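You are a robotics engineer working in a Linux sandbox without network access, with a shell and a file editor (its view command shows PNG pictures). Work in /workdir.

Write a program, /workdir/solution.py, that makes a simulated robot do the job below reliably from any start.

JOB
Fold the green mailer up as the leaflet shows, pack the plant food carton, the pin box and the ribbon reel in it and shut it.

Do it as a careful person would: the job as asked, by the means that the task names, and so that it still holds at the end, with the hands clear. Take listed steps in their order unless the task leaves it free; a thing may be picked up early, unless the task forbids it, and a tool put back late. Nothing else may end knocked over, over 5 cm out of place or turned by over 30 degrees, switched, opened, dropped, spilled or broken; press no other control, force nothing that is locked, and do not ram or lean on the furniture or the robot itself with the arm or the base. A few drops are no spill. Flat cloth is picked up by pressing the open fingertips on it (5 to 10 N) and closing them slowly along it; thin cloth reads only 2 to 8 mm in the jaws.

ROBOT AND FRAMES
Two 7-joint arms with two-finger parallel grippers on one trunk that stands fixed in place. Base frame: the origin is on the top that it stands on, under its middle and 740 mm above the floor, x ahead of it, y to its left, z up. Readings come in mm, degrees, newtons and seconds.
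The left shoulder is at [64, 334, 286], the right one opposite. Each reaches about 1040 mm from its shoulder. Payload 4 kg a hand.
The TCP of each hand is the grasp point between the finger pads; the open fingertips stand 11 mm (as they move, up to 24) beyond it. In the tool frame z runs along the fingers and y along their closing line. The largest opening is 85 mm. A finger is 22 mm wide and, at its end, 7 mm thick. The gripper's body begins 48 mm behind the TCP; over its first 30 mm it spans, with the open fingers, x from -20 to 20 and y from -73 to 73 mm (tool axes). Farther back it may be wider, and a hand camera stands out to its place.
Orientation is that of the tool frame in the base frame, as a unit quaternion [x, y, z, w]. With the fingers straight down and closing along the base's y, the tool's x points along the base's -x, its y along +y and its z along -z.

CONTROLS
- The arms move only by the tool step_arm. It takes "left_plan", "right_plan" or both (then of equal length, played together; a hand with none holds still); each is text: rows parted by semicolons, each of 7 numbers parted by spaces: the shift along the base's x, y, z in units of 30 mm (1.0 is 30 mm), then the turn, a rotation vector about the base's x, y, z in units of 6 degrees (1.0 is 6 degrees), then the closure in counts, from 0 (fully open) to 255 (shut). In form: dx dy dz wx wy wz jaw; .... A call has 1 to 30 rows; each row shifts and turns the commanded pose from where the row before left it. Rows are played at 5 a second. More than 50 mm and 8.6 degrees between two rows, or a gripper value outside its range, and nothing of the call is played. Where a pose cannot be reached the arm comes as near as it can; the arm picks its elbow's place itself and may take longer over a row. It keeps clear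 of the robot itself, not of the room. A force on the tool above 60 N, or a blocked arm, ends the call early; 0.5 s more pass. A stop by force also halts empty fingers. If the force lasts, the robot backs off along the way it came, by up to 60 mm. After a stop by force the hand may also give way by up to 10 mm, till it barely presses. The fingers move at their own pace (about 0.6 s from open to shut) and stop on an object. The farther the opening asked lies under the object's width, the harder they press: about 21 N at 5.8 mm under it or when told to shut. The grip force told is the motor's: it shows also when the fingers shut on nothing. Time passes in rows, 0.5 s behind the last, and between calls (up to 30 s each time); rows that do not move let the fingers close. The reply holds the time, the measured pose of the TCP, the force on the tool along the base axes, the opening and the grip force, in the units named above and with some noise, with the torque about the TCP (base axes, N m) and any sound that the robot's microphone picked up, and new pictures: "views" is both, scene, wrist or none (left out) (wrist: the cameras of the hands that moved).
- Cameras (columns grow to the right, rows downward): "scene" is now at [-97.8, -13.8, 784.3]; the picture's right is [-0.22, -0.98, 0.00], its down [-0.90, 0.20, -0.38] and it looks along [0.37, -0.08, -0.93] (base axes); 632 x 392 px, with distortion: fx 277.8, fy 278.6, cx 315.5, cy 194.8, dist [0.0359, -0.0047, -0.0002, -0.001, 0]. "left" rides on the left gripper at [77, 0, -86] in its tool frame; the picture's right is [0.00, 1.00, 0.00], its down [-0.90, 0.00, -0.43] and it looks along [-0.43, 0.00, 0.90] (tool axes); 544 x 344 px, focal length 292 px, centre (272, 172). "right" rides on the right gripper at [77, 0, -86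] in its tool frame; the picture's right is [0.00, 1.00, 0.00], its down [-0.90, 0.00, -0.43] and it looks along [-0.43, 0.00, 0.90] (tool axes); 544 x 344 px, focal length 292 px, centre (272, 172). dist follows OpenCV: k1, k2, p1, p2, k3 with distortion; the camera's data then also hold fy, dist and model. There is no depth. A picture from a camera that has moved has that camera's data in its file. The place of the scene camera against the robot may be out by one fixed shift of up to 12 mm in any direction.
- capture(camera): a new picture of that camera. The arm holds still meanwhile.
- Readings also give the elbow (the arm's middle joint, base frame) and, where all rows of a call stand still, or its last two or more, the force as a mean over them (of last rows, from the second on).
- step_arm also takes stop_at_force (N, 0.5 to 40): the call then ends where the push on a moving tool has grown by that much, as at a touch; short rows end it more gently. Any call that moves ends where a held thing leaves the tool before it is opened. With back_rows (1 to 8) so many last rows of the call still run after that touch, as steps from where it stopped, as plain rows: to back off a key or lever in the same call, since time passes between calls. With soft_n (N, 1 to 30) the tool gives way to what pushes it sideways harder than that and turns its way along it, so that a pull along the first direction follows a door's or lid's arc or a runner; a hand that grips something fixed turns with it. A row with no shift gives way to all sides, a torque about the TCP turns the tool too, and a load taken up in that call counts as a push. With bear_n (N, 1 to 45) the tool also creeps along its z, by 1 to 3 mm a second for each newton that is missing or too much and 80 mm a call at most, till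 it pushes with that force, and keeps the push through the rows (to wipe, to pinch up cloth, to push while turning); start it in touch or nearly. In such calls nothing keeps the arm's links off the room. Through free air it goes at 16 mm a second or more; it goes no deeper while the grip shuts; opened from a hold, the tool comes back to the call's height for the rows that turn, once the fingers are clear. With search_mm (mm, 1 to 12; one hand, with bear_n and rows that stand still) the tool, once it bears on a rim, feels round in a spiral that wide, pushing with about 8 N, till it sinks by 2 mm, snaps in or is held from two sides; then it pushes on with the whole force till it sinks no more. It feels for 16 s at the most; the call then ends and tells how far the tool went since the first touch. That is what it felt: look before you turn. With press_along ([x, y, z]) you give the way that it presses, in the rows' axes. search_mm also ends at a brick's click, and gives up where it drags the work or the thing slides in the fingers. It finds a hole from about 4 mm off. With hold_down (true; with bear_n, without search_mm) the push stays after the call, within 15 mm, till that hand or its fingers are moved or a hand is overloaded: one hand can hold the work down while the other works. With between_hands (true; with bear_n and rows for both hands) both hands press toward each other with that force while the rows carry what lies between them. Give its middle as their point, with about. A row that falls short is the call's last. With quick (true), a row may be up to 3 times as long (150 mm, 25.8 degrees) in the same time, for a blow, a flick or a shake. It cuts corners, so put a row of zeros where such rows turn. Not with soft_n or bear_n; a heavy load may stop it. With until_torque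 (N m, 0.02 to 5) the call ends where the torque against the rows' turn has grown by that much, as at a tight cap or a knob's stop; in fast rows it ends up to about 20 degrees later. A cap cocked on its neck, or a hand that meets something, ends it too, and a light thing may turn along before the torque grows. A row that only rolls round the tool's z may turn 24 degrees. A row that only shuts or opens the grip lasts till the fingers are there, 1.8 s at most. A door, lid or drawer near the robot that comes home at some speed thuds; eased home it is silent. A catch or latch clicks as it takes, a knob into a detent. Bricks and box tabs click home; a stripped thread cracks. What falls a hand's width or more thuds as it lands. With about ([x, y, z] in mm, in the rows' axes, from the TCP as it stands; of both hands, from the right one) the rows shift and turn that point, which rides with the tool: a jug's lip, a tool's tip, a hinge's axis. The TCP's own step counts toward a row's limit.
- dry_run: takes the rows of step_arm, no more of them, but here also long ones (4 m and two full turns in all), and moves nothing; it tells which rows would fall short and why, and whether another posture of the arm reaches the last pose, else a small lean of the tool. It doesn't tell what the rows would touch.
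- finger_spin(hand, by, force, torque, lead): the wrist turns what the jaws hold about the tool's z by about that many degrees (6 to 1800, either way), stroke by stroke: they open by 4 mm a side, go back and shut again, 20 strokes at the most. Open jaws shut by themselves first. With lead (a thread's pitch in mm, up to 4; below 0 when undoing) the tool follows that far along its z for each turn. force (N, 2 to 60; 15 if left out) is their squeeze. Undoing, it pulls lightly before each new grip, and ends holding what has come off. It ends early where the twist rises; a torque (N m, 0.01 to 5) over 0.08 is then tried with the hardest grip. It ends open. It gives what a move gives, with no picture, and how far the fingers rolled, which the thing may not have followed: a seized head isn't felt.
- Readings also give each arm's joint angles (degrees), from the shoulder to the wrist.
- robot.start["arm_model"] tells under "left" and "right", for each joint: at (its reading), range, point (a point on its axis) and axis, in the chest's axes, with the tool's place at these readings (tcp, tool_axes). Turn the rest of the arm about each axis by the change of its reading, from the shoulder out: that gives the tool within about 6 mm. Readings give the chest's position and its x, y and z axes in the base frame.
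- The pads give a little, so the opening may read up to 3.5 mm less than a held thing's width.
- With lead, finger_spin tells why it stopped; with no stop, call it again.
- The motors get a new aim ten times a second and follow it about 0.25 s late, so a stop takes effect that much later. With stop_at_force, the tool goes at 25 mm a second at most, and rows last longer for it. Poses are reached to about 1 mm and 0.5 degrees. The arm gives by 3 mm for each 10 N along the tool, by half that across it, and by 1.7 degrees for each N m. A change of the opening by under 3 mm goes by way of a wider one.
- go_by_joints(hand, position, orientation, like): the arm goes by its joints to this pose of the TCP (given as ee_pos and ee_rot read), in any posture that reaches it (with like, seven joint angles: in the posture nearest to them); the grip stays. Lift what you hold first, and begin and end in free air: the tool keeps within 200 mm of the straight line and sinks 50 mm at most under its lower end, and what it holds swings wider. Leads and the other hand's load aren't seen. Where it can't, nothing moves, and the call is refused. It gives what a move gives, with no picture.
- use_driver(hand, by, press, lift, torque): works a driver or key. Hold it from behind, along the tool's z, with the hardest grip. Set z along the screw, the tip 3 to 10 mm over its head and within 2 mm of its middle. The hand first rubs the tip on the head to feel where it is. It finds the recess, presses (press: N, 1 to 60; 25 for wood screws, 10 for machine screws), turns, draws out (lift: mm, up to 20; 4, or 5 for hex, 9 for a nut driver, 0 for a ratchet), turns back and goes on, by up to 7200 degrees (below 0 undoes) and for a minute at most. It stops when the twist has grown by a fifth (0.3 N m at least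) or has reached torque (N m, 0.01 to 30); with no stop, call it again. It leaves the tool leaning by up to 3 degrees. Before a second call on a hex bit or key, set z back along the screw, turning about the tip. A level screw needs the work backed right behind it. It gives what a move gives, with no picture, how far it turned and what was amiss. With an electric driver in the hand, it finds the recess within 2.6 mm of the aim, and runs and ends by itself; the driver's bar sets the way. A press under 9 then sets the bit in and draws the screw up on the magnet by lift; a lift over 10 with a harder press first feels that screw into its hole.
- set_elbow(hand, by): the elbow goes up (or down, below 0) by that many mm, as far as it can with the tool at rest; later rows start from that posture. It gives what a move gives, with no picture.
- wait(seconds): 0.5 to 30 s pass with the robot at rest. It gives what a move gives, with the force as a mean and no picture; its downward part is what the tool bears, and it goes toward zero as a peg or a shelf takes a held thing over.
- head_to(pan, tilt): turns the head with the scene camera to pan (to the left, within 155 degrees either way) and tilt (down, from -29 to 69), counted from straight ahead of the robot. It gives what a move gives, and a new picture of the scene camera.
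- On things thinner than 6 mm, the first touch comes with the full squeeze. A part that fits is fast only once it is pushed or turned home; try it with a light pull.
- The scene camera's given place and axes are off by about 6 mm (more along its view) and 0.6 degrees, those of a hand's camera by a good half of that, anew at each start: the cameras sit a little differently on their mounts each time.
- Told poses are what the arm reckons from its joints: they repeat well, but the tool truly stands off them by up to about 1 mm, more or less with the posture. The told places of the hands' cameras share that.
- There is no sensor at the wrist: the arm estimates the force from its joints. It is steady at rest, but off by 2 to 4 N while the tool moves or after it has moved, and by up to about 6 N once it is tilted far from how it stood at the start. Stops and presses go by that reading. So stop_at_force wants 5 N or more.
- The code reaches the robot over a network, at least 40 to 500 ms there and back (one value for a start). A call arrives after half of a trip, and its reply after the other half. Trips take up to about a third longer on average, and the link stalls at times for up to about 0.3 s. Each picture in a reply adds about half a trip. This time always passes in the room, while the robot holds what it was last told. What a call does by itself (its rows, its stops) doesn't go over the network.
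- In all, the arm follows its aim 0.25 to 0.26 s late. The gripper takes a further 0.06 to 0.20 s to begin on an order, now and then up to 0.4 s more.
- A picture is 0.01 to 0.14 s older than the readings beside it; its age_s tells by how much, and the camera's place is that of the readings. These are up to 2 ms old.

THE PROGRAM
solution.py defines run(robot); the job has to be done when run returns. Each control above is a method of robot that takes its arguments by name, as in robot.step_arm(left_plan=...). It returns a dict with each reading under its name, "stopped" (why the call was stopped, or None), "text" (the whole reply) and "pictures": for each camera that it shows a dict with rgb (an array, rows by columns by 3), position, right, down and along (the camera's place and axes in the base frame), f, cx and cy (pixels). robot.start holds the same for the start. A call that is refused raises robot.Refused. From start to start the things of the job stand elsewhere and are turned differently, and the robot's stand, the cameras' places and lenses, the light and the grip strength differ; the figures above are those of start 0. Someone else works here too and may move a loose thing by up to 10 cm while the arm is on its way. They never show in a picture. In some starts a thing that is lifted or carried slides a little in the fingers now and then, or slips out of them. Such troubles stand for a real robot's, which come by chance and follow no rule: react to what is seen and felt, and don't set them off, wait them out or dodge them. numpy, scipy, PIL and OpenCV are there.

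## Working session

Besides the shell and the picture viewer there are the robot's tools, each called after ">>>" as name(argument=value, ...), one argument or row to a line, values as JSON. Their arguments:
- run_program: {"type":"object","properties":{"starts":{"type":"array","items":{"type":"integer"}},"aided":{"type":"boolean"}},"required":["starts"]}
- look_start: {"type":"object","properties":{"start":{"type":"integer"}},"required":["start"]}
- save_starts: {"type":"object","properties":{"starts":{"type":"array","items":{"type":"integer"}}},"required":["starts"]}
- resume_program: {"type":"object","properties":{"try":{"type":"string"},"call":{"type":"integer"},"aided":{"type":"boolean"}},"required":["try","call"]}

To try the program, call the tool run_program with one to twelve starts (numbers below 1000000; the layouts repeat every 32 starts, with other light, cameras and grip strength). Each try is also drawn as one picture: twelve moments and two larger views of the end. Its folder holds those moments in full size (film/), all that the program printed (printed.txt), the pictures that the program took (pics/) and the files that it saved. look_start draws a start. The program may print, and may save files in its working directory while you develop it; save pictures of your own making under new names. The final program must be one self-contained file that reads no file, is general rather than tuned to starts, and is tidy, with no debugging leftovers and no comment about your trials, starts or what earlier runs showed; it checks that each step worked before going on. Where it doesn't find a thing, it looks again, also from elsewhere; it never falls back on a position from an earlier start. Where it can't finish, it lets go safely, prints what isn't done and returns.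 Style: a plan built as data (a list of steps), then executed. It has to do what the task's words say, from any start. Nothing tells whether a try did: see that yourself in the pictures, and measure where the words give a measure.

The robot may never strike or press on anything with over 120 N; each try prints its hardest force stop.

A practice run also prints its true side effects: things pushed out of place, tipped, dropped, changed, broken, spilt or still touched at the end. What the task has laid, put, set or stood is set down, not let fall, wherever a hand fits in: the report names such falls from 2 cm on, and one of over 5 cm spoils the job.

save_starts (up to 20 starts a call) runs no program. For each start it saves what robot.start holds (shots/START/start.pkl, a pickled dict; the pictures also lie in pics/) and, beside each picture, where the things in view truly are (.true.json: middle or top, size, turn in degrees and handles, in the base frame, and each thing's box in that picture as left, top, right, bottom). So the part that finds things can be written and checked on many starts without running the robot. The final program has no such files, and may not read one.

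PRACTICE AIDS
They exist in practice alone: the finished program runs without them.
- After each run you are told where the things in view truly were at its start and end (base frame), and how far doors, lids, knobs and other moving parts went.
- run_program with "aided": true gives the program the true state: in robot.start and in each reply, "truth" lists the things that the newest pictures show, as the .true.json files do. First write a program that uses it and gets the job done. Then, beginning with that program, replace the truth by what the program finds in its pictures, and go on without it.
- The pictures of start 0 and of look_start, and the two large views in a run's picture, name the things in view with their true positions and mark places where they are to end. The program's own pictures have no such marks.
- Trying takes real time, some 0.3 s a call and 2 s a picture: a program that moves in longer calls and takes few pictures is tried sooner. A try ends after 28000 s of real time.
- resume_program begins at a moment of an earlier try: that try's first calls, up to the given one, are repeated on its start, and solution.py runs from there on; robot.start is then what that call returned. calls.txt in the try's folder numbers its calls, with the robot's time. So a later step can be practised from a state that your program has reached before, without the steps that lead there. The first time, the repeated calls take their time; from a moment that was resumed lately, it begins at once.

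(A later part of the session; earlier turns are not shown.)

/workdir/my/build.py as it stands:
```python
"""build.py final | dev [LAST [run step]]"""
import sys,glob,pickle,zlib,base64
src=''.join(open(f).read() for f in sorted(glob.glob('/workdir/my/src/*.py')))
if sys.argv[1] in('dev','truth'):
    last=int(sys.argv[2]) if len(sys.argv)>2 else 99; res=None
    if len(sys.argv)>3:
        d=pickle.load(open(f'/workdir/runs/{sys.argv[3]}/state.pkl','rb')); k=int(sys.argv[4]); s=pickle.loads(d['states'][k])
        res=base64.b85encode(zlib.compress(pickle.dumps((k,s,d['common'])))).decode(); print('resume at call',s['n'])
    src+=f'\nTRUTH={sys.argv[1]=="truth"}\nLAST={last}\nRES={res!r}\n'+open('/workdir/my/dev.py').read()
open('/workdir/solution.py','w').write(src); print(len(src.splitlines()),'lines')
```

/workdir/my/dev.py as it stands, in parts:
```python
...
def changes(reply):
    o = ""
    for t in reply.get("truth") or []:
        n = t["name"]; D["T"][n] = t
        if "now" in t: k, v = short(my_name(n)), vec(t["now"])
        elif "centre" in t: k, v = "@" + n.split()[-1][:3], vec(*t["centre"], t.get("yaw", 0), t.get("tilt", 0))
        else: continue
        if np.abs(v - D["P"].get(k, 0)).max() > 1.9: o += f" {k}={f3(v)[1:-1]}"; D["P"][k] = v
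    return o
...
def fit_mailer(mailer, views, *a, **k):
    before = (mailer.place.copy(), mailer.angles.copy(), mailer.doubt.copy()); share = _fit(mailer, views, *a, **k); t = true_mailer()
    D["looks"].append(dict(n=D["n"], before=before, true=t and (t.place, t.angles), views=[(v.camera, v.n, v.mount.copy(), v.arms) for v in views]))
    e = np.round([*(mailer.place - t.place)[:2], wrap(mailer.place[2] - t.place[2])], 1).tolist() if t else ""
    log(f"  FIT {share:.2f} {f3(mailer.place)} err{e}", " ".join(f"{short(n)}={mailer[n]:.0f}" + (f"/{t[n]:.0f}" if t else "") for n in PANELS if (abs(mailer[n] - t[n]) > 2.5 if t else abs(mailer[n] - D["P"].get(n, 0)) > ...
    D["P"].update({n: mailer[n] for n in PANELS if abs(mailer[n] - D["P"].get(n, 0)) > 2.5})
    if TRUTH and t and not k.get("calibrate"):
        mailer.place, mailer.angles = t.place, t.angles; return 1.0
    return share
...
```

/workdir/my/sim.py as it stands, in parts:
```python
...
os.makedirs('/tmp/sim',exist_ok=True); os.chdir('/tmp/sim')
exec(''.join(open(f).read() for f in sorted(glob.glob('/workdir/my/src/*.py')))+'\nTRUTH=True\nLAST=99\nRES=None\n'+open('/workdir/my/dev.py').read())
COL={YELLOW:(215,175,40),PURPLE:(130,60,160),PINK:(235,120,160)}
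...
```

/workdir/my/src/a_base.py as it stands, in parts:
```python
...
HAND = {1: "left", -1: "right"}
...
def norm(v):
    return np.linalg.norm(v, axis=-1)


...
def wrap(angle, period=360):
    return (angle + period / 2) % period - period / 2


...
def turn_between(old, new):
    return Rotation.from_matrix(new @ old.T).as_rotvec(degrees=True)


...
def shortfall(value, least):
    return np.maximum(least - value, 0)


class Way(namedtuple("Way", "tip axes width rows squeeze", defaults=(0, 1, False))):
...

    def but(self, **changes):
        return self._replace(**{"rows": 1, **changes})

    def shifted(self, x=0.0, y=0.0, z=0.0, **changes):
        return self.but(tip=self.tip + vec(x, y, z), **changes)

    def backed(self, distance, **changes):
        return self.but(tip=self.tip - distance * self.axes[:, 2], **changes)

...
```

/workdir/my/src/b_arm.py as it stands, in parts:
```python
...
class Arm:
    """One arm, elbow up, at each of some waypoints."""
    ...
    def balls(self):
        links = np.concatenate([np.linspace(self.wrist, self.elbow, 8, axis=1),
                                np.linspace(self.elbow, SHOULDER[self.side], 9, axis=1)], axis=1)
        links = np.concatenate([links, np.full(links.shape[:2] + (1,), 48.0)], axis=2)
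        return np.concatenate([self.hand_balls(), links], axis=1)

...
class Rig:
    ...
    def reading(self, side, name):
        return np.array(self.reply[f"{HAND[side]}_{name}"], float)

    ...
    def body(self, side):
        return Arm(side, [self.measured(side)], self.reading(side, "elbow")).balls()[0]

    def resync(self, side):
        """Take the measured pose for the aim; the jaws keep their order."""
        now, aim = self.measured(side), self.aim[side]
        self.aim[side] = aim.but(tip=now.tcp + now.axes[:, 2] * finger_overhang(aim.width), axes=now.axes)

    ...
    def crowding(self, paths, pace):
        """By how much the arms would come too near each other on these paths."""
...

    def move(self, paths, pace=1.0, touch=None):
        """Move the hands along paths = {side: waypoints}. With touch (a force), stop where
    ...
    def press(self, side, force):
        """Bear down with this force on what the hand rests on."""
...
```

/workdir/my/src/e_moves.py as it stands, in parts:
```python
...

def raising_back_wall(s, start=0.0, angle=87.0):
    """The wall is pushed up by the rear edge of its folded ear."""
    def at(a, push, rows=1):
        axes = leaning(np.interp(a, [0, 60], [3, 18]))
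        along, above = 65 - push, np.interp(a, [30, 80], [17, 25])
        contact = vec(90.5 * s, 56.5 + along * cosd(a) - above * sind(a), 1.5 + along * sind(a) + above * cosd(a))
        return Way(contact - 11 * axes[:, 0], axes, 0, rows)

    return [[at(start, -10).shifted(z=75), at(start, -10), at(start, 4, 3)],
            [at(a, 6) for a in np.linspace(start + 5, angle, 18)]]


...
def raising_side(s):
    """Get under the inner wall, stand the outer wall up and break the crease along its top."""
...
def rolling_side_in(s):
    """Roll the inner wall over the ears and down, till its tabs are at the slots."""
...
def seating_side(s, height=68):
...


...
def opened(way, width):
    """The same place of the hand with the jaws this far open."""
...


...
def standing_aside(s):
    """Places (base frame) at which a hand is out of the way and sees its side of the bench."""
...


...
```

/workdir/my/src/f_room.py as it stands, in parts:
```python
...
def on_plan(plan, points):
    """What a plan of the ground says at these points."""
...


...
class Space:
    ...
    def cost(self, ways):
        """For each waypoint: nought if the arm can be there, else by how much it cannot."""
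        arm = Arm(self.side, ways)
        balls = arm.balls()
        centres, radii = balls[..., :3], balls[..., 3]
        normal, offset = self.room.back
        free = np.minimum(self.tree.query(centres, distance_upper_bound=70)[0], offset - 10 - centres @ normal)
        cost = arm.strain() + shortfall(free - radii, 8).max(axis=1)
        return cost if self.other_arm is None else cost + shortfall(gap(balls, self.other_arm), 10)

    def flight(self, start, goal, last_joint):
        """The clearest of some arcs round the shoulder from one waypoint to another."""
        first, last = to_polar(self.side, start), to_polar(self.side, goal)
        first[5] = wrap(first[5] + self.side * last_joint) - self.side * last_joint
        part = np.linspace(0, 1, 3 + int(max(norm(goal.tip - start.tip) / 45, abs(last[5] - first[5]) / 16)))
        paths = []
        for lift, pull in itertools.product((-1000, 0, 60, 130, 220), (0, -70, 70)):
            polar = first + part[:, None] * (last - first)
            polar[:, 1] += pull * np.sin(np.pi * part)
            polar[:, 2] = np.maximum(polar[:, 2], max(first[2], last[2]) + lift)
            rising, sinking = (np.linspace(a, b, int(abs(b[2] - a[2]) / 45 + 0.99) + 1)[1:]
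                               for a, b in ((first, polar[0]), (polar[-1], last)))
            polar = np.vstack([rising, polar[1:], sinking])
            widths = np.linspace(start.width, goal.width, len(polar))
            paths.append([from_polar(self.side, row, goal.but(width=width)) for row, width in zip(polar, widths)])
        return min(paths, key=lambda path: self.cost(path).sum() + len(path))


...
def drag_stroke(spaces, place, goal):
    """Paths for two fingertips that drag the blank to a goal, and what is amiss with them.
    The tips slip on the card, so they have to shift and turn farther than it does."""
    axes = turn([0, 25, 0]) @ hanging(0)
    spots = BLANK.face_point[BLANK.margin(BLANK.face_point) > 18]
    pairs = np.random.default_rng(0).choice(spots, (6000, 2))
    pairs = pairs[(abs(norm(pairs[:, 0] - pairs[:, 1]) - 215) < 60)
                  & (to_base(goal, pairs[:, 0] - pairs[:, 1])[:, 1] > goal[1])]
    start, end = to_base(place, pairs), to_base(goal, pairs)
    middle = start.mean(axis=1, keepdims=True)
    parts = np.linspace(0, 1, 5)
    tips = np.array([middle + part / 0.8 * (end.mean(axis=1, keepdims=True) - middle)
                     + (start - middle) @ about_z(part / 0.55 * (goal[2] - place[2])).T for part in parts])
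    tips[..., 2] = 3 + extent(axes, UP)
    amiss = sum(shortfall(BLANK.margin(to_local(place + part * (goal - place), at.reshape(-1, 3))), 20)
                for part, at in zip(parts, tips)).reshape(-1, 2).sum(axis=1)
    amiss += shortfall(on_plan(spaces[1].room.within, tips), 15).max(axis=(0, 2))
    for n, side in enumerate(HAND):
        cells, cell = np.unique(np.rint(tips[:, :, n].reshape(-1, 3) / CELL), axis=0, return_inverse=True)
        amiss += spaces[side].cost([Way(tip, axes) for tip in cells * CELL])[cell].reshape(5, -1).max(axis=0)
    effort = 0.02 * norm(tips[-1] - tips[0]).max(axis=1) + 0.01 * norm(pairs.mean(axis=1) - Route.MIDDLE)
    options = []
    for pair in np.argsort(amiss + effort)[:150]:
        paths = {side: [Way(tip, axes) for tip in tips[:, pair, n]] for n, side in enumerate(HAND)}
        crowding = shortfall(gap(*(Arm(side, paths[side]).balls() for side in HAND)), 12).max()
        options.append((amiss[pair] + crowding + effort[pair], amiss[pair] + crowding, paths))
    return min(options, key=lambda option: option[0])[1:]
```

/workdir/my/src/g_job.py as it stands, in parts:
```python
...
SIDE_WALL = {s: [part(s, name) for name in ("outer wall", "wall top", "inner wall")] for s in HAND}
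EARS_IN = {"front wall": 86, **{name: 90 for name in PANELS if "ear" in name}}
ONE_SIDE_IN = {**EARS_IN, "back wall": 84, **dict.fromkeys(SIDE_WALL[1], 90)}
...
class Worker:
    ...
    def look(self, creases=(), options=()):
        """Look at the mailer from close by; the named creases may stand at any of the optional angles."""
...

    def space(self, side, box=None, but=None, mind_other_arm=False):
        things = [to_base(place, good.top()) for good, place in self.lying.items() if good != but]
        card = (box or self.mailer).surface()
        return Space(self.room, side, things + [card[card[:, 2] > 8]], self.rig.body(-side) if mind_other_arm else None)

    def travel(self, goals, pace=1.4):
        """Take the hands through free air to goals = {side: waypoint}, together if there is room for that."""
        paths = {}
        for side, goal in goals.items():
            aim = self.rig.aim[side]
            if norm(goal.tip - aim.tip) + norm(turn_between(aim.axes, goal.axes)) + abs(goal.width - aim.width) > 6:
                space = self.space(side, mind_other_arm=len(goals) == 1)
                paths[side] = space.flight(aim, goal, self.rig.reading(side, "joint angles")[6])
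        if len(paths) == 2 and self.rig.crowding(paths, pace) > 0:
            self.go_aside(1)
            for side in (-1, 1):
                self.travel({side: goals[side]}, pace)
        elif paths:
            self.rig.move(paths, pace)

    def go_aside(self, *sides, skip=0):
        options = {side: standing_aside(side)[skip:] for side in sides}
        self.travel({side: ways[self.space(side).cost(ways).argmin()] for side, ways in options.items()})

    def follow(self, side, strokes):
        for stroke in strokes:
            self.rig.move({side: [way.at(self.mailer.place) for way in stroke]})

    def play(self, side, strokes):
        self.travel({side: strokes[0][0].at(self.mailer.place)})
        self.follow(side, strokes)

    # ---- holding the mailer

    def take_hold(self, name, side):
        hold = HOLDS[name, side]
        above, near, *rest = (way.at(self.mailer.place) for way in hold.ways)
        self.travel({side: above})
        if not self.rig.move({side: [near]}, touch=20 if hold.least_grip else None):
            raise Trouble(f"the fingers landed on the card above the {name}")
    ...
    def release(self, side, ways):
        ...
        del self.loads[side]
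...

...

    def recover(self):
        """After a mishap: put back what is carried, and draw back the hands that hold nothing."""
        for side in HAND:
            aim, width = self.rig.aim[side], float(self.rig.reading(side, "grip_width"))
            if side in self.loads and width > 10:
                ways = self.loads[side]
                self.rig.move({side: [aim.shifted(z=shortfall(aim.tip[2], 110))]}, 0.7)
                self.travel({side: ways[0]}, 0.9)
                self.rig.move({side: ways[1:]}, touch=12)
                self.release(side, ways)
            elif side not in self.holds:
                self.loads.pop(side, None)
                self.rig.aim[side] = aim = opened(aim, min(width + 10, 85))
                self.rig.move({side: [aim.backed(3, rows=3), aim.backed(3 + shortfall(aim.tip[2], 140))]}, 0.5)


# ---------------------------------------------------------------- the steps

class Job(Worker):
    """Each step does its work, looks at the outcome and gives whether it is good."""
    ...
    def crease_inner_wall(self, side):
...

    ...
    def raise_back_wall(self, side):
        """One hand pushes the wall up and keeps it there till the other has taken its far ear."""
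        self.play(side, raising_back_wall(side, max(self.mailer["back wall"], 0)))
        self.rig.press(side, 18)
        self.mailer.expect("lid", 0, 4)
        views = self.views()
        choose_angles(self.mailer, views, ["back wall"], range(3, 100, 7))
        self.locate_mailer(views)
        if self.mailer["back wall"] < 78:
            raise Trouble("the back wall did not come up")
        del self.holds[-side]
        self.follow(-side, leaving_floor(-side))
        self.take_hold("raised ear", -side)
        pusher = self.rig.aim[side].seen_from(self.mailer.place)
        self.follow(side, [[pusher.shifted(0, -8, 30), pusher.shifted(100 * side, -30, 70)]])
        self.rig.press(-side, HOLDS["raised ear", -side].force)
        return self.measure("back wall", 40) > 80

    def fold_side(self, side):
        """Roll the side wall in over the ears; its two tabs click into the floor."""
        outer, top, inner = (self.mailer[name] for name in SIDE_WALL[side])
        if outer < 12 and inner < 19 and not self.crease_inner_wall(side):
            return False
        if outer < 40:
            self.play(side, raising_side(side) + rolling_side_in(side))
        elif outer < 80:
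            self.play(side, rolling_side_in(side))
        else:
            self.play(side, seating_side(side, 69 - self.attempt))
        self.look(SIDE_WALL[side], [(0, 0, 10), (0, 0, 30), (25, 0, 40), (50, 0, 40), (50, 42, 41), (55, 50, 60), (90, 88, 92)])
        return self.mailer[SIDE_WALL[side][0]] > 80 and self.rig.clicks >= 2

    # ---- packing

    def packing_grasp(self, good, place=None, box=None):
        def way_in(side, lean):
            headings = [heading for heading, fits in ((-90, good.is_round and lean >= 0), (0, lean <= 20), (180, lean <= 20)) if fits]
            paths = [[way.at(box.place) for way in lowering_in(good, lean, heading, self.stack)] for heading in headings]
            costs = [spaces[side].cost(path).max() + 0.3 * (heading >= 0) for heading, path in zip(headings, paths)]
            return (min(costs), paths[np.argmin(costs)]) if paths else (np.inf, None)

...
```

```bash
cd /workdir && python3 - <<'E'
import re
def sub(f,a,b):
    s=open(f).read(); assert s.count(a)==1,(f,a,s.count(a)); open(f,'w').write(s.replace(a,b))
g='my/src/g_job.py'; f='my/src/f_room.py'; e='my/src/e_moves.py'
sub(e,"def raising_back_wall(s, start=0.0, angle=87.0):","def raising_back_wall(s, start=0.0, angle=84.5):")
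sub(g,"        self.rig.press(side, 18)\n","")
sub(g,'if self.mailer["back wall"] < 78:','if self.mailer["back wall"] < 76:')
s=open(g).read()
a=s.index("    def travel(self"); b=s.index("    def go_aside")
s=s[:a]+'''    def travel(self, goals, pace=1.4):
        """Take the hands through free air to goals = {side: waypoint}: together if there is room
        for that, else in turn, if need be with one of them standing aside first."""
        goals = {side: goal for side, goal in goals.items() if goal.distance(self.rig.aim[side]) > 6}
        orders = list(itertools.permutations(goals.items()))
        if len(goals) == 2:
            paths = {side: self.space(side).flight(self.rig.aim[side], goal, self.rig.roll(side))[1]
                     for side, goal in goals.items()}
            if not self.rig.crowding(paths, pace):
                self.rig.move(paths, pace)
                return
            orders += [((second[0], self.aside(second[0])), first, second) for first, second in orders]
        for path in min(map(self.flights, orders), key=lambda plan: plan[0])[1]:
            self.rig.move(path, pace)

    def flights(self, legs):
        """The cost and the paths of some legs = (side, goal) that are flown one after the other."""
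        at = {side: (self.rig.aim[side], self.rig.roll(side), self.rig.body(side)) for side in HAND}
        total, paths = 0.0, []
        for side, goal in legs:
            cost, path = self.space(side, other_arm=at[-side][2]).flight(at[side][0], goal, at[side][1])
            at[side] = goal, 0.0, Arm(side, [goal]).balls()[0]
            total += cost
            paths.append({side: path})
        return total, paths

    def aside(self, side, skip=0):
        ways = standing_aside(side)[skip:]
        return ways[self.space(side).cost(ways).argmin()]

    def go_aside(self, *sides, skip=0):
        self.travel({side: self.aside(side, skip) for side in sides})

'''+s[s.index("    def follow(self"):]
open(g,'w').write(s)
sub(g,"def space(self, side, box=None, but=None, mind_other_arm=False):","def space(self, side, box=None, but=None, other_arm=None):")
sub(g,"self.rig.body(-side) if mind_other_arm else None)","other_arm)")
sub(f,'''    def flight(self, start, goal, last_joint):
        """The clearest of some arcs round the shoulder from one waypoint to another."""''','''    def flight(self, start, goal, roll):
        """The cost and the waypoints of the clearest of some arcs round the shoulder from one
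        waypoint to another; roll is about how far the wrist is wound up at the start."""''')
sub(f,"first[5] = wrap(first[5] + self.side * last_joint) - self.side * last_joint","first[5] = roll + wrap(first[5] - roll)")
sub(f,"        return min(paths, key=lambda path: self.cost(path).sum() + len(path))","        return min(((self.cost(path).sum() + len(path), path) for path in paths), key=lambda option: option[0])")
sub(f,"    amiss += shortfall(on_plan(spaces[1].room.within, tips), 15).max(axis=(0, 2))\n","    amiss += shortfall(on_plan(spaces[1].room.within, tips), 15).max(axis=(0, 2))\n    amiss += 0.2 * shortfall(tips[:, :, 0, 1] - tips[:, :, 1, 1], 110).max(axis=0)\n")
b='my/src/b_arm.py'
sub(b,"    def resync(self, side):",'''    def roll(self, side):
        return -side * self.reading(side, "joint angles")[6]

    def resync(self, side):''')
sub('my/src/a_base.py',"    def but(self, **changes):",'''    def distance(self, other):
        return norm(self.tip - other.tip) + norm(turn_between(self.axes, other.axes)) + abs(self.width - other.width)

    def but(self, **changes):''')
s=open(g).read()
a=s.index("    def fold_side(self"); b=s.index("    # ---- packing")
s=s[:a]+'''    def fold_side(self, side):
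        """Roll the side wall in over the ears; its two tabs click into the floor."""
        outer, _, inner = creases = SIDE_WALL[side]
        if self.mailer[outer] < 12 and self.mailer[inner] < 19 and not self.crease_inner_wall(side):
            return False
        if self.mailer[outer] < 80:
            self.play(side, (raising_side(side) if self.mailer[outer] < 40 else []) + rolling_side_in(side))
            self.look(creases, SIDE_SHAPES)
        if self.mailer[outer] >= 80 and self.rig.clicks < 2:
            self.play(side, seating_side(side, 68 - self.attempt))
            self.look(creases, SIDE_SHAPES)
        return self.mailer[outer] >= 80 and self.rig.clicks >= 2

'''+s[b:]
s=s.replace('''EARS_IN = {''','''SIDE_SHAPES = [(0, 0, 10), (0, 0, 30), (25, 0, 40), (50, 0, 40), (50, 42, 41), (52, 40, 65), (90, 88, 92)]
EARS_IN = {''',1)
open(g,'w').write(s)
d='my/dev.py'
sub(d,"mailer.place, mailer.angles = t.place, t.angles; return 1.0","mailer.place, mailer.angles = t.place.copy(), t.angles.copy(); return 1.0")
sub(d,'k, v = "@" + n.split()[-1][:3], vec','k, v = "@" + n.split()[0][:3], vec')
E
export OMP_NUM_THREADS=1; (python3 my/sim.py 4 6 21 8 > /tmp/o1.txt 2>&1 & python3 my/sim.py 22 29 26 7 > /tmp/o2.txt 2>&1; wait); cat /tmp/o1.txt /tmp/o2.txt; for n in 4 6 21 8 22 29 26 7; do echo $n $(grep -c "slide_blank/drag " /tmp/sim/log$n.txt) $(grep "== 3" /tmp/sim/log$n.txt); done
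```

```text
4 step 23 calls 339 t 611 cpu 20 parks 2 {}
6 step 23 calls 348 t 633 cpu 21 parks 3 {}
21 step 23 calls 326 t 591 cpu 21 parks 1 {'2strainT': 24, '2strain': 22, '8room': 6}
8 step 23 calls 338 t 600 cpu 22 parks 2 {}
22 step 23 calls 348 t 616 cpu 20 parks 3 {}
29 step 23 calls 342 t 619 cpu 22 parks 2 {'6strain': 4}
26 step 23 calls 347 t 636 cpu 24 parks 2 {'3room': 4, '7strain': 20, '11strain': 15, '13room': 11}
7 step 23 calls 340 t 615 cpu 21 parks 2 {'2gapT': 2}
4 8 == 3 fold the front wall up (call 60, cpu 10)
6 8 == 3 fold the front wall up (call 68, cpu 30)
21 9 == 3 fold the front wall up (call 45, cpu 51)
8 8 == 3 fold the front wall up (call 58, cpu 73)
22 8 == 3 fold the front wall up (call 69, cpu 10)
29 10 == 3 fold the front wall up (call 62, cpu 31)
26 13 == 3 fold the front wall up (call 66, cpu 54)
7 7 == 3 fold the front wall up (call 60, cpu 76)
```

```bash
cd /workdir && python3 - <<'E'
g='my/src/g_job.py'
s=open(g).read()
a=s.index("    def recover(self"); b=s.index("# ---------------------------------------------------------------- the steps")
s=s[:a]+'''    def recover(self):
        """After a mishap: draw back the hands that hold nothing, and put back what is carried."""
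        for side in HAND:
            width = float(self.rig.reading(side, "grip_width"))
            if width < 10:
                self.loads.pop(side, None)
            if side not in self.loads and side not in self.holds:
                self.rig.aim[side] = aim = opened(self.rig.aim[side], min(width + 10, 85))
                with suppress(Trouble):
                    self.rig.move({side: [aim.backed(3, rows=3), aim.backed(3 + shortfall(aim.tip[2], 140))]}, 0.5)
        for side, ways in list(self.loads.items()):
            aim = self.rig.aim[side]
            self.rig.move({side: [aim.shifted(z=shortfall(aim.tip[2], 110))]}, 0.7)
            self.travel({side: ways[0]}, 0.9)
            self.rig.move({side: ways[1:]}, touch=12)
            self.release(side, ways)


'''+s[b:]
open(g,'w').write(s)
E
python3 my/build.py dev
```

```text
1911 lines
```

>>> run_program(
  starts=[4,19,0,3,21,26,29,23,9,11,17,6],
  aided=true,
)

```text
start 4: the program ran to its end; ended at 65 s after 27 calls; force stops 0; side effects: none; picture: runs/044_start4/film.png
truly, at the start (base frame, mm): green mailer middle [77.0, 152.0, 2.0], turned -86.0 degrees; plant food carton middle [274.0, 437.0, 8.0], turned 3.0 degrees; green mailer inside top [81.0, 153.0, 3.0], turned -86.0 degrees; pin box middle [16.0, -197.0, 8.0], turned -39.0 degrees; ribbon reel middle [221.0, -61.0, 8.0], turned -45.0 degrees; envelope box middle [570.0, 650.0, 40.0], turned -96.0 degrees; green mailer right lid wing middle [263.0, 56.0, 2.0], turned to 0.0 degrees (shut 90.0, open 0.0); green mailer tuck flap middle [343.0, 169.0, 2.0], turned to -0.0 degrees (shut 90.0, open 0.0); green mailer lid middle [257.0, 164.0, 2.0], turned to -0.0 degrees (shut 90.0, open 0.0); green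 mailer right back ear middle [173.0, 43.0, 2.0], turned to 0.0 degrees (shut 90.0, open 0.0); leaflet middle [522.0, 275.0, 133.0], turned -83.0 degrees; green mailer back wall middle [168.0, 158.0, 2.0], turned to -0.0 degrees (shut 90.0, open 0.0); green mailer right wall top middle [87.0, -13.0, 2.0], turned to 0.0 degrees (shut 90.0, open 0.0); green mailer right outer wall middle [85.0, 25.0, 2.0], turned to -0.0 degrees (shut 90.0, open 0.0); green mailer right inner wall middle [89.0, -50.0, 2.0], turned to 0.0 degrees (shut 90.0, open 0.0); green mailer left lid wing middle [250.0, 271.0, 2.0], turned to 0.0 degrees (shut 90.0, open 0.0)
truly, at the end (base frame, mm): green mailer middle [77.0, 152.0, 2.0], turned -86.0 degrees; plant food carton middle [274.0, 437.0, 8.0], turned 3.0 degrees; green mailer inside top [81.0, 153.0, 3.0], turned -86.0 degrees; pin box middle [179.0, -161.0, 8.0], turned 28.0 degrees; ribbon reel middle [221.0, -61.0, 8.0], turned -45.0 degrees; leaflet middle [522.0, 275.0, 133.0], turned -83.0 degrees; envelope box middle [570.0, 650.0, 40.0], turned -96.0 degrees; tape roll middle [560.0, -250.0, 24.0], turned -90.0 degrees; green mailer left lid wing middle [250.0, 271.0, 2.0], turned to 0.0 degrees (shut 90.0, open 0.0)
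truly, parts that move: green mailer right lid wing turns from 90 (shut) to 0 (open) degrees: 0 at the start, 0 to 0 on the way, 0 at the end; green mailer tuck flap turns from 90 (shut) to 0 (open) degrees: -0 at the start, -0 to -0 on the way, -0 at the end; green mailer lid turns from 90 (shut) to 0 (open) degrees: -0 at the start, -0 to -0 on the way, -0 at the end; green mailer right back ear turns from 90 (shut) to 0 (open) degrees: 0 at the start, 0 to 0 on the way, 0 at the end; green mailer back wall turns from 90 (shut) to 0 (open) degrees: -0 at the start, -0 to -0 on the way, -0 at the end; green mailer right wall top turns from 90 (shut) to 0 (open) degrees: 0 at the start, 0 to 0 on the way, 0 at the end; green mailer right outer wall turns from 90 (shut) to 0 (open) degrees: -0 at the start, -0 to -0 on the way, -0 at the end; green mailer right inner wall turns from 90 (shut) to 0 (open) degrees: 0 at the start, 0 to 0 on the way, 0 at the end
make room on the bench: stopped in row 20 (left hand): the held thing left the tool; the commanded pose is now the measured one
make room on the bench: a pose was out of reach
make room on the bench: a pose was out of reach
make room on the bench: a pose was out of reach
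Not done: make room on the bench

start 19: the program ran to its end; ended at 469 s after 280 calls; force stops 0; side effects: none; picture: runs/044_start19/film.png
truly, at the start (base frame, mm): green mailer middle [177.0, -71.0, 2.0], turned 125.0 degrees; plant food carton middle [50.0, -564.0, 8.0], turned 22.0 degrees; green mailer inside top [174.0, -74.0, 3.0], turned 125.0 degrees; pin box middle [245.0, 139.0, 8.0], turned 158.0 degrees; ribbon reel middle [23.0, 200.0, 8.0], turned 80.0 degrees; green mailer left front ear middle [317.0, -114.0, 2.0], turned to -0.0 degrees (shut 90.0, open 0.0); green mailer front wall middle [252.0, -19.0, 2.0], turned to 0.0 degrees (shut 90.0, open 0.0); green mailer left outer wall middle [251.0, -176.0, 2.0], turned to -0.0 degrees (shut 90.0, open 0.0); green mailer left wall top middle [272.0, -207.0, 2.0], turned to 0.0 degrees (shut 90.0, open 0.0); green mailer left inner wall middle [294.0, -238.0, 2.0], turned to 0.0 degrees (shut 90.0, open 0.0); green mailer right front ear middle [185.0, 74.0, 2.0], turned to -0.0 degrees (shut 90.0, open 0.0); green mailer left back ear middle [170.0, -217.0, 2.0], turned to 0.0 degrees (shut 90.0, open 0.0); green mailer back wall middle [103.0, -123.0, 2.0], turned to -0.0 degrees (shut 90.0, open 0.0); green mailer right outer wall middle [104.0, 34.0, 2.0], turned to -0.0 degrees (shut 90.0, open 0.0)
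truly, at the end (base frame, mm): green mailer middle [241.0, 32.0, 2.0], turned 92.0 degrees; plant food carton middle [239.0, 31.0, 11.0], turned -88.0 degrees; green mailer inside top [237.0, 32.0, 3.0], turned 92.0 degrees; pin box middle [240.0, 31.0, 27.0], turned -88.0 degrees; ribbon reel middle [23.0, 200.0, 8.0], turned 80.0 degrees
truly, parts that move: green mailer left front ear turns from 90 (shut) to 0 (open) degrees: -0 at the start, -25.1 to 160.4 on the way, 89.5 at the end; green mailer front wall turns from 90 (shut) to 0 (open) degrees: 0 at the start, 0 to 145.6 on the way, 84 at the end; green mailer left outer wall turns from 90 (shut) to 0 (open) degrees: -0 at the start, -0.1 to 90.5 on the way, 89.6 at the end; green mailer left wall top turns from 90 (shut) to 0 (open) degrees: 0 at the start, 0 to 81 on the way, 80.9 at the end; green mailer left inner wall turns from 90 (shut) to 0 (open) degrees: 0 at the start, 0 to 109.8 on the way, 98.4 at the end; green mailer right front ear turns from 90 (shut) to 0 (open) degrees: -0 at the start, -25.1 to 160.7 on the way, 89.5 at the end; green mailer left back ear turns from 90 (shut) to 0 (open) degrees: 0 at the start, 0 to 160.3 on the way, 89.5 at the end; green mailer back wall turns from 90 (shut) to 0 (open) degrees: -0 at the start, -0.1 to 86 on the way, 83 at the end
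pack the ribbon reel: a pose was out of reach
pack the ribbon reel: a pose was out of reach
pack the ribbon reel: a pose was out of reach
pack the ribbon reel: a pose was out of reach
Not done: pack the ribbon reel

start 0: the program ran to its end; ended at 341 s after 196 calls; force stops 0; side effects: none; picture: runs/044_start0/film.png
truly, at the start (base frame, mm): green mailer middle [242.0, -137.0, 2.0], turned 128.0 degrees; plant food carton middle [234.0, -528.0, 8.0], turned -173.0 degrees; green mailer inside top [239.0, -140.0, 3.0], turned 128.0 degrees; pin box middle [308.0, 91.0, 8.0], turned -49.0 degrees; ribbon reel middle [144.0, 170.0, 8.0], turned 125.0 degrees; green mailer front wall middle [313.0, -81.0, 2.0], turned to 0.0 degrees (shut 90.0, open 0.0); green mailer right front ear middle [241.0, 9.0, 2.0], turned to -0.0 degrees (shut 90.0, open 0.0); green mailer left front ear middle [384.0, -172.0, 2.0], turned to -0.0 degrees (shut 90.0, open 0.0); green mailer left inner wall middle [368.0, -297.0, 2.0], turned to 0.0 degrees (shut 90.0, open 0.0); green mailer right outer wall middle [163.0, -36.0, 2.0], turned to -0.0 degrees (shut 90.0, open 0.0); green mailer left wall top middle [345.0, -267.0, 2.0], turned to 0.0 degrees (shut 90.0, open 0.0); green mailer left outer wall middle [321.0, -238.0, 2.0], turned to -0.0 degrees (shut 90.0, open 0.0); green mailer right wall top middle [139.0, -7.0, 2.0], turned to 0.0 degrees (shut 90.0, open 0.0); green mailer right inner wall middle [116.0, 23.0, 2.0], turned to 0.0 degrees (shut 90.0, open 0.0); green mailer left back ear middle [243.0, -283.0, 2.0], turned to 0.0 degrees (shut 90.0, open 0.0); green mailer back wall middle [170.0, -193.0, 2.0], turned to -0.0 degrees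 (shut 90.0, open 0.0)
truly, at the end (base frame, mm): green mailer middle [312.0, -138.0, 2.0], turned 89.0 degrees; plant food carton middle [234.0, -528.0, 8.0], turned -173.0 degrees; green mailer inside top [308.0, -137.0, 3.0], turned 89.0 degrees; pin box middle [338.0, 379.0, 8.0], turned 20.0 degrees; ribbon reel middle [337.0, 261.0, 8.0], turned 105.0 degrees; green mailer left inner wall middle [309.0, -336.0, 18.0], turned to 28.3 degrees (shut 90.0, open 0.0); green mailer left front ear middle [344.0, -227.0, 36.0], turned to 91.3 degrees (shut 90.0, open 0.0); green mailer left wall top middle [309.0, -303.0, 2.0], turned to 0.0 degrees (shut 90.0, open 0.0); green mailer left outer wall middle [310.0, -265.0, 2.0], turned to 0.0 degrees (shut 90.0, open 0.0); green mailer left back ear middle [242.0, -226.0, 42.0], turned to 90.9 degrees (shut 90.0, open 0.0)
truly, parts that move: green mailer front wall turns from 90 (shut) to 0 (open) degrees: 0 at the start, 0 to 146.4 on the way, 86.6 at the end; green mailer right front ear turns from 90 (shut) to 0 (open) degrees: -0 at the start, -27.3 to 158.9 on the way, 91.3 at the end; green mailer left front ear turns from 90 (shut) to 0 (open) degrees: -0 at the start, -27.3 to 160.2 on the way, 91.3 at the end; green mailer left inner wall turns from 90 (shut) to 0 (open) degrees: 0 at the start, 0 to 64.7 on the way, 28.3 at the end; green mailer right outer wall turns from 90 (shut) to 0 (open) degrees: -0 at the start, -0.1 to 0.6 on the way, 0.4 at the end; green mailer left wall top turns from 90 (shut) to 0 (open) degrees: 0 at the start, 0 to 3.6 on the way, 0 at the end; green mailer left outer wall turns from 90 (shut) to 0 (open) degrees: -0 at the start, -0.1 to 0.2 on the way, 0 at the end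; green mailer right wall top turns from 90 (shut) to 0 (open) degrees: 0 at the start, 0 to 5.7 on the way, -0 at the end
fold the back wall up: the back wall did not come up
fold the back wall up: the back wall did not come up
fold the back wall up: the back wall did not come up
fold the back wall up: the back wall did not come up
Not done: fold the back wall up

start 3: the program ran to its end; ended at 464 s after 278 calls; force stops 0; side effects: none; picture: runs/044_start3/film.png
truly, at the start (base frame, mm): green mailer middle [254.0, -255.0, 2.0], turned 96.0 degrees; plant food carton middle [80.0, -550.0, 8.0], turned 147.0 degrees; green mailer inside top [250.0, -255.0, 3.0], turned 96.0 degrees; pin box middle [266.0, 106.0, 8.0], turned -128.0 degrees; ribbon reel middle [22.0, 128.0, 8.0], turned -20.0 degrees; green mailer left front ear middle [356.0, -360.0, 2.0], turned to -0.0 degrees (shut 90.0, open 0.0); green mailer left inner wall middle [276.0, -457.0, 2.0], turned to 0.0 degrees (shut 90.0, open 0.0); green mailer left wall top middle [272.0, -420.0, 2.0], turned to 0.0 degrees (shut 90.0, open 0.0); green mailer left outer wall middle [268.0, -382.0, 2.0], turned to -0.0 degrees (shut 90.0, open 0.0); green mailer front wall middle [345.0, -245.0, 2.0], turned to -0.0 degrees (shut 90.0, open 0.0); green mailer left back ear middle [177.0, -379.0, 2.0], turned to 0.0 degrees (shut 90.0, open 0.0); green mailer right front ear middle [331.0, -131.0, 2.0], turned to -0.0 degrees (shut 90.0, open 0.0); green mailer back wall middle [164.0, -265.0, 2.0], turned to -0.0 degrees (shut 90.0, open 0.0); green mailer right wall top middle [237.0, -90.0, 2.0], turned to 0.0 degrees (shut 90.0, open 0.0); green mailer right inner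 wall middle [233.0, -53.0, 2.0], turned to 0.0 degrees (shut 90.0, open 0.0); green mailer right outer wall middle [241.0, -128.0, 2.0], turned to -0.0 degrees (shut 90.0, open 0.0)
truly, at the end (base frame, mm): green mailer middle [244.0, 30.0, 2.0], turned 91.0 degrees; plant food carton middle [80.0, -550.0, 8.0], turned 147.0 degrees; pin box middle [252.0, -583.0, 8.0], turned 120.0 degrees; ribbon reel middle [312.0, 294.0, 8.0], turned 11.0 degrees
truly, parts that move: green mailer left front ear turns from 90 (shut) to 0 (open) degrees: -0 at the start, -26 to 158 on the way, 89.5 at the end; green mailer left inner wall turns from 90 (shut) to 0 (open) degrees: 0 at the start, -4.1 to 109.6 on the way, 108.8 at the end; green mailer left wall top turns from 90 (shut) to 0 (open) degrees: 0 at the start, -0.1 to 95.8 on the way, 69.5 at the end; green mailer left outer wall turns from 90 (shut) to 0 (open) degrees: -0 at the start, -0.1 to 90.5 on the way, 89.8 at the end; green mailer front wall turns from 90 (shut) to 0 (open) degrees: -0 at the start, -0 to 145.9 on the way, 85.7 at the end; green mailer left back ear turns from 90 (shut) to 0 (open) degrees: 0 at the start, 0 to 159.4 on the way, 89.5 at the end; green mailer right front ear turns from 90 (shut) to 0 (open) degrees: -0 at the start, -26 to 160.3 on the way, 89.5 at the end; green mailer back wall turns from 90 (shut) to 0 (open) degrees: -0 at the start, -0.1 to 85.3 on the way, 83.3 at the end
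Not done: roll the second side wall in

start 21: the program ran to its end; ended at 50 s after 23 calls; force stops 0; side effects: plant food carton was let fall 4 cm into its place; picture: runs/044_start21/film.png
truly, at the start (base frame, mm): green mailer middle [210.0, -434.0, 2.0], turned -59.0 degrees; plant food carton middle [138.0, -96.0, 8.0], turned 14.0 degrees; pin box middle [460.0, -675.0, 8.0], turned -77.0 degrees; ribbon reel middle [518.0, -433.0, 8.0], turned 64.0 degrees; leaflet middle [572.0, -96.0, 133.0], turned -47.0 degrees; green mailer right inner wall middle [315.0, -607.0, 2.0], turned to 0.0 degrees (shut 90.0, open 0.0); green mailer right back ear middle [346.0, -485.0, 2.0], turned to 0.0 degrees (shut 90.0, open 0.0); green mailer right wall top middle [296.0, -575.0, 2.0], turned to 0.0 degrees (shut 90.0, open 0.0); green mailer right outer wall middle [276.0, -543.0, 2.0], turned to -0.0 degrees (shut 90.0, open 0.0); green mailer right lid wing middle [420.0, -432.0, 2.0], turned to 0.0 degrees (shut 90.0, open 0.0); green mailer back wall middle [288.0, -386.0, 2.0], turned to -0.0 degrees (shut 90.0, open 0.0); green mailer lid middle [364.0, -340.0, 2.0], turned to -0.0 degrees (shut 90.0, open 0.0); green mailer tuck flap middle [437.0, -295.0, 2.0], turned to -0.0 degrees (shut 90.0, open 0.0); green mailer left lid wing middle [308.0, -248.0, 2.0], turned to 0.0 degrees (shut 90.0, open 0.0)
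truly, at the end (base frame, mm): green mailer middle [210.0, -434.0, 2.0], turned -59.0 degrees; plant food carton middle [346.0, 98.0, 8.0], turned 103.0 degrees; green mailer inside top [213.0, -431.0, 3.0], turned -59.0 degrees; pin box middle [460.0, -675.0, 8.0], turned -77.0 degrees; ribbon reel middle [518.0, -433.0, 8.0], turned 64.0 degrees; envelope box middle [226.0, 297.0, 40.0], turned -51.0 degrees; green mailer right lid wing middle [420.0, -432.0, 2.0], turned to 0.0 degrees (shut 90.0, open 0.0); green mailer right back ear middle [346.0, -485.0, 2.0], turned to 0.0 degrees (shut 90.0, open 0.0); green mailer lid middle [364.0, -340.0, 2.0], turned to -0.0 degrees (shut 90.0, open 0.0); green mailer back wall middle [288.0, -386.0, 2.0], turned to -0.0 degrees (shut 90.0, open 0.0); green mailer tuck flap middle [437.0, -295.0, 2.0], turned to -0.0 degrees (shut 90.0, open 0.0); green mailer right outer wall middle [276.0, -543.0, 2.0], turned to -0.0 degrees (shut 90.0, open 0.0); green mailer right wall top middle [296.0, -575.0, 2.0], turned to 0.0 degrees (shut 90.0, open 0.0); green mailer right inner wall middle [315.0, -607.0, 2.0], turned to 0.0 degrees (shut 90.0, open 0.0); green mailer left lid wing middle [308.0, -248.0, 2.0], turned to 0.0 degrees (shut 90.0, open 0.0)
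truly, parts that move: green mailer right inner wall turns from 90 (shut) to 0 (open) degrees: 0 at the start, 0 to 0 on the way, 0 at the end; green mailer right back ear turns from 90 (shut) to 0 (open) degrees: 0 at the start, 0 to 0 on the way, 0 at the end; green mailer right wall top turns from 90 (shut) to 0 (open) degrees: 0 at the start, 0 to 0 on the way, 0 at the end; green mailer right outer wall turns from 90 (shut) to 0 (open) degrees: -0 at the start, -0 to -0 on the way, -0 at the end; green mailer right lid wing turns from 90 (shut) to 0 (open) degrees: 0 at the start, 0 to 0 on the way, 0 at the end; green mailer back wall turns from 90 (shut) to 0 (open) degrees: -0 at the start, -0 to -0 on the way, -0 at the end; green mailer lid turns from 90 (shut) to 0 (open) degrees: -0 at the start, -0 to -0 on the way, -0 at the end; green mailer tuck flap turns from 90 (shut) to 0 (open) degrees: -0 at the start, -0 to -0 on the way, -0 at the end
make room on the bench: a pose was out of reach
make room on the bench: a pose was out of reach
make room on the bench: a pose was out of reach
make room on the bench: a pose was out of reach
Not done: make room on the bench

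start 26: the program ran to its end; ended at 53 s after 25 calls; force stops 0; side effects: none; picture: runs/044_start26/film.png
truly, at the start (base frame, mm): green mailer middle [203.0, -443.0, 2.0], turned -65.0 degrees; plant food carton middle [15.0, -127.0, 8.0], turned -122.0 degrees; pin box middle [519.0, -592.0, 8.0], turned 4.0 degrees; ribbon reel middle [521.0, -448.0, 8.0], turned 144.0 degrees; leaflet middle [551.0, -139.0, 133.0], turned -43.0 degrees; green mailer right back ear middle [333.0, -508.0, 2.0], turned to 0.0 degrees (shut 90.0, open 0.0); green mailer right inner wall middle [290.0, -626.0, 2.0], turned to 0.0 degrees (shut 90.0, open 0.0); green mailer right wall top middle [274.0, -593.0, 2.0], turned to 0.0 degrees (shut 90.0, open 0.0); green mailer right lid wing middle [412.0, -463.0, 2.0], turned to 0.0 degrees (shut 90.0, open 0.0); green mailer right outer wall middle [257.0, -558.0, 2.0], turned to -0.0 degrees (shut 90.0, open 0.0); green mailer left lid wing middle [320.0, -268.0, 2.0], turned to 0.0 degrees (shut 90.0, open 0.0); green mailer tuck flap middle [443.0, -329.0, 2.0], turned to -0.0 degrees (shut 90.0, open 0.0); green mailer back wall middle [285.0, -404.0, 2.0], turned to -0.0 degrees (shut 90.0, open 0.0); green mailer lid middle [366.0, -365.0, 2.0], turned to -0.0 degrees (shut 90.0, open 0.0); green mailer left back ear middle [234.0, -300.0, 2.0], turned to 0.0 degrees (shut 90.0, open 0.0)
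truly, at the end (base frame, mm): green mailer middle [203.0, -443.0, 2.0], turned -65.0 degrees; plant food carton middle [-45.0, -97.0, 8.0], turned -122.0 degrees; green mailer inside top [206.0, -441.0, 3.0], turned -65.0 degrees; pin box middle [519.0, -592.0, 8.0], turned 4.0 degrees; ribbon reel middle [521.0, -448.0, 8.0], turned 144.0 degrees; envelope box middle [226.0, 297.0, 40.0], turned -51.0 degrees; green mailer right lid wing middle [412.0, -463.0, 2.0], turned to 0.0 degrees (shut 90.0, open 0.0); green mailer lid middle [366.0, -365.0, 2.0], turned to -0.0 degrees (shut 90.0, open 0.0); green mailer right back ear middle [333.0, -508.0, 2.0], turned to 0.0 degrees (shut 90.0, open 0.0); green mailer tuck flap middle [443.0, -329.0, 2.0], turned to -0.0 degrees (shut 90.0, open 0.0); green mailer back wall middle [285.0, -404.0, 2.0], turned to -0.0 degrees (shut 90.0, open 0.0); green mailer right outer wall middle [257.0, -558.0, 2.0], turned to -0.0 degrees (shut 90.0, open 0.0); green mailer right wall top middle [274.0, -593.0, 2.0], turned to 0.0 degrees (shut 90.0, open 0.0); green mailer left lid wing middle [320.0, -268.0, 2.0], turned to 0.0 degrees (shut 90.0, open 0.0); green mailer right inner wall middle [290.0, -626.0, 2.0], turned to 0.0 degrees (shut 90.0, open 0.0); green mailer left back ear middle [234.0, -300.0, 2.0], turned to 0.0 degrees (shut 90.0, open 0.0)
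truly, parts that move: green mailer right back ear turns from 90 (shut) to 0 (open) degrees: 0 at the start, 0 to 0 on the way, 0 at the end; green mailer right inner wall turns from 90 (shut) to 0 (open) degrees: 0 at the start, 0 to 0 on the way, 0 at the end; green mailer right wall top turns from 90 (shut) to 0 (open) degrees: 0 at the start, 0 to 0 on the way, 0 at the end; green mailer right lid wing turns from 90 (shut) to 0 (open) degrees: 0 at the start, 0 to 0 on the way, 0 at the end; green mailer right outer wall turns from 90 (shut) to 0 (open) degrees: -0 at the start, -0 to -0 on the way, -0 at the end; green mailer left lid wing turns from 90 (shut) to 0 (open) degrees: 0 at the start, 0 to 0 on the way, 0 at the end; green mailer tuck flap turns from 90 (shut) to 0 (open) degrees: -0 at the start, -0 to -0 on the way, -0 at the end; green mailer back wall turns from 90 (shut) to 0 (open) degrees: -0 at the start, -0 to -0 on the way, -0 at the end
make room on the bench: a finger landed on the plant food carton
make room on the bench: a pose was out of reach
make room on the bench: a pose was out of reach
make room on the bench: a pose was out of reach
Not done: make room on the bench

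start 29: the program ran to its end; ended at 120 s after 44 calls; force stops 0; side effects: none; picture: runs/044_start29/film.png
truly, at the start (base frame, mm): green mailer middle [108.0, -161.0, 2.0], turned -99.0 degrees; plant food carton middle [60.0, 176.0, 8.0], turned -59.0 degrees; green mailer inside top [112.0, -162.0, 3.0], turned -99.0 degrees; pin box middle [43.0, -536.0, 8.0], turned 177.0 degrees; ribbon reel middle [322.0, -419.0, 8.0], turned -155.0 degrees; leaflet middle [507.0, -103.0, 133.0], turned -73.0 degrees; tape roll middle [560.0, -650.0, 24.0], turned -90.0 degrees; green mailer left lid wing middle [304.0, -84.0, 2.0], turned to 0.0 degrees (shut 90.0, open 0.0); green mailer left back ear middle [215.0, -62.0, 2.0], turned to 0.0 degrees (shut 90.0, open 0.0); green mailer tuck flap middle [371.0, -204.0, 2.0], turned to -0.0 degrees (shut 90.0, open 0.0); green mailer lid middle [286.0, -190.0, 2.0], turned to -0.0 degrees (shut 90.0, open 0.0); green mailer back wall middle [198.0, -176.0, 2.0], turned to -0.0 degrees (shut 90.0, open 0.0); green mailer left wall top middle [135.0, 3.0, 2.0], turned to 0.0 degrees (shut 90.0, open 0.0); green mailer left inner wall middle [141.0, 40.0, 2.0], turned to 0.0 degrees (shut 90.0, open 0.0); green mailer left outer wall middle [129.0, -35.0, 2.0], turned to -0.0 degrees (shut 90.0, open 0.0); green mailer right lid wing middle [269.0, -296.0, 2.0], turned to 0.0 degrees (shut 90.0, open 0.0)
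truly, at the end (base frame, mm): green mailer middle [108.0, -161.0, 2.0], turned -99.0 degrees; plant food carton middle [60.0, 176.0, 8.0], turned -59.0 degrees; green mailer inside top [112.0, -162.0, 3.0], turned -99.0 degrees; pin box middle [70.0, -608.0, 8.0], turned -80.0 degrees; ribbon reel middle [417.0, -432.0, 8.0], turned -163.0 degrees; envelope box middle [570.0, 250.0, 40.0], turned -96.0 degrees; green mailer right lid wing middle [269.0, -296.0, 2.0], turned to 0.0 degrees (shut 90.0, open 0.0); tape roll middle [560.0, -650.0, 24.0], turned -90.0 degrees
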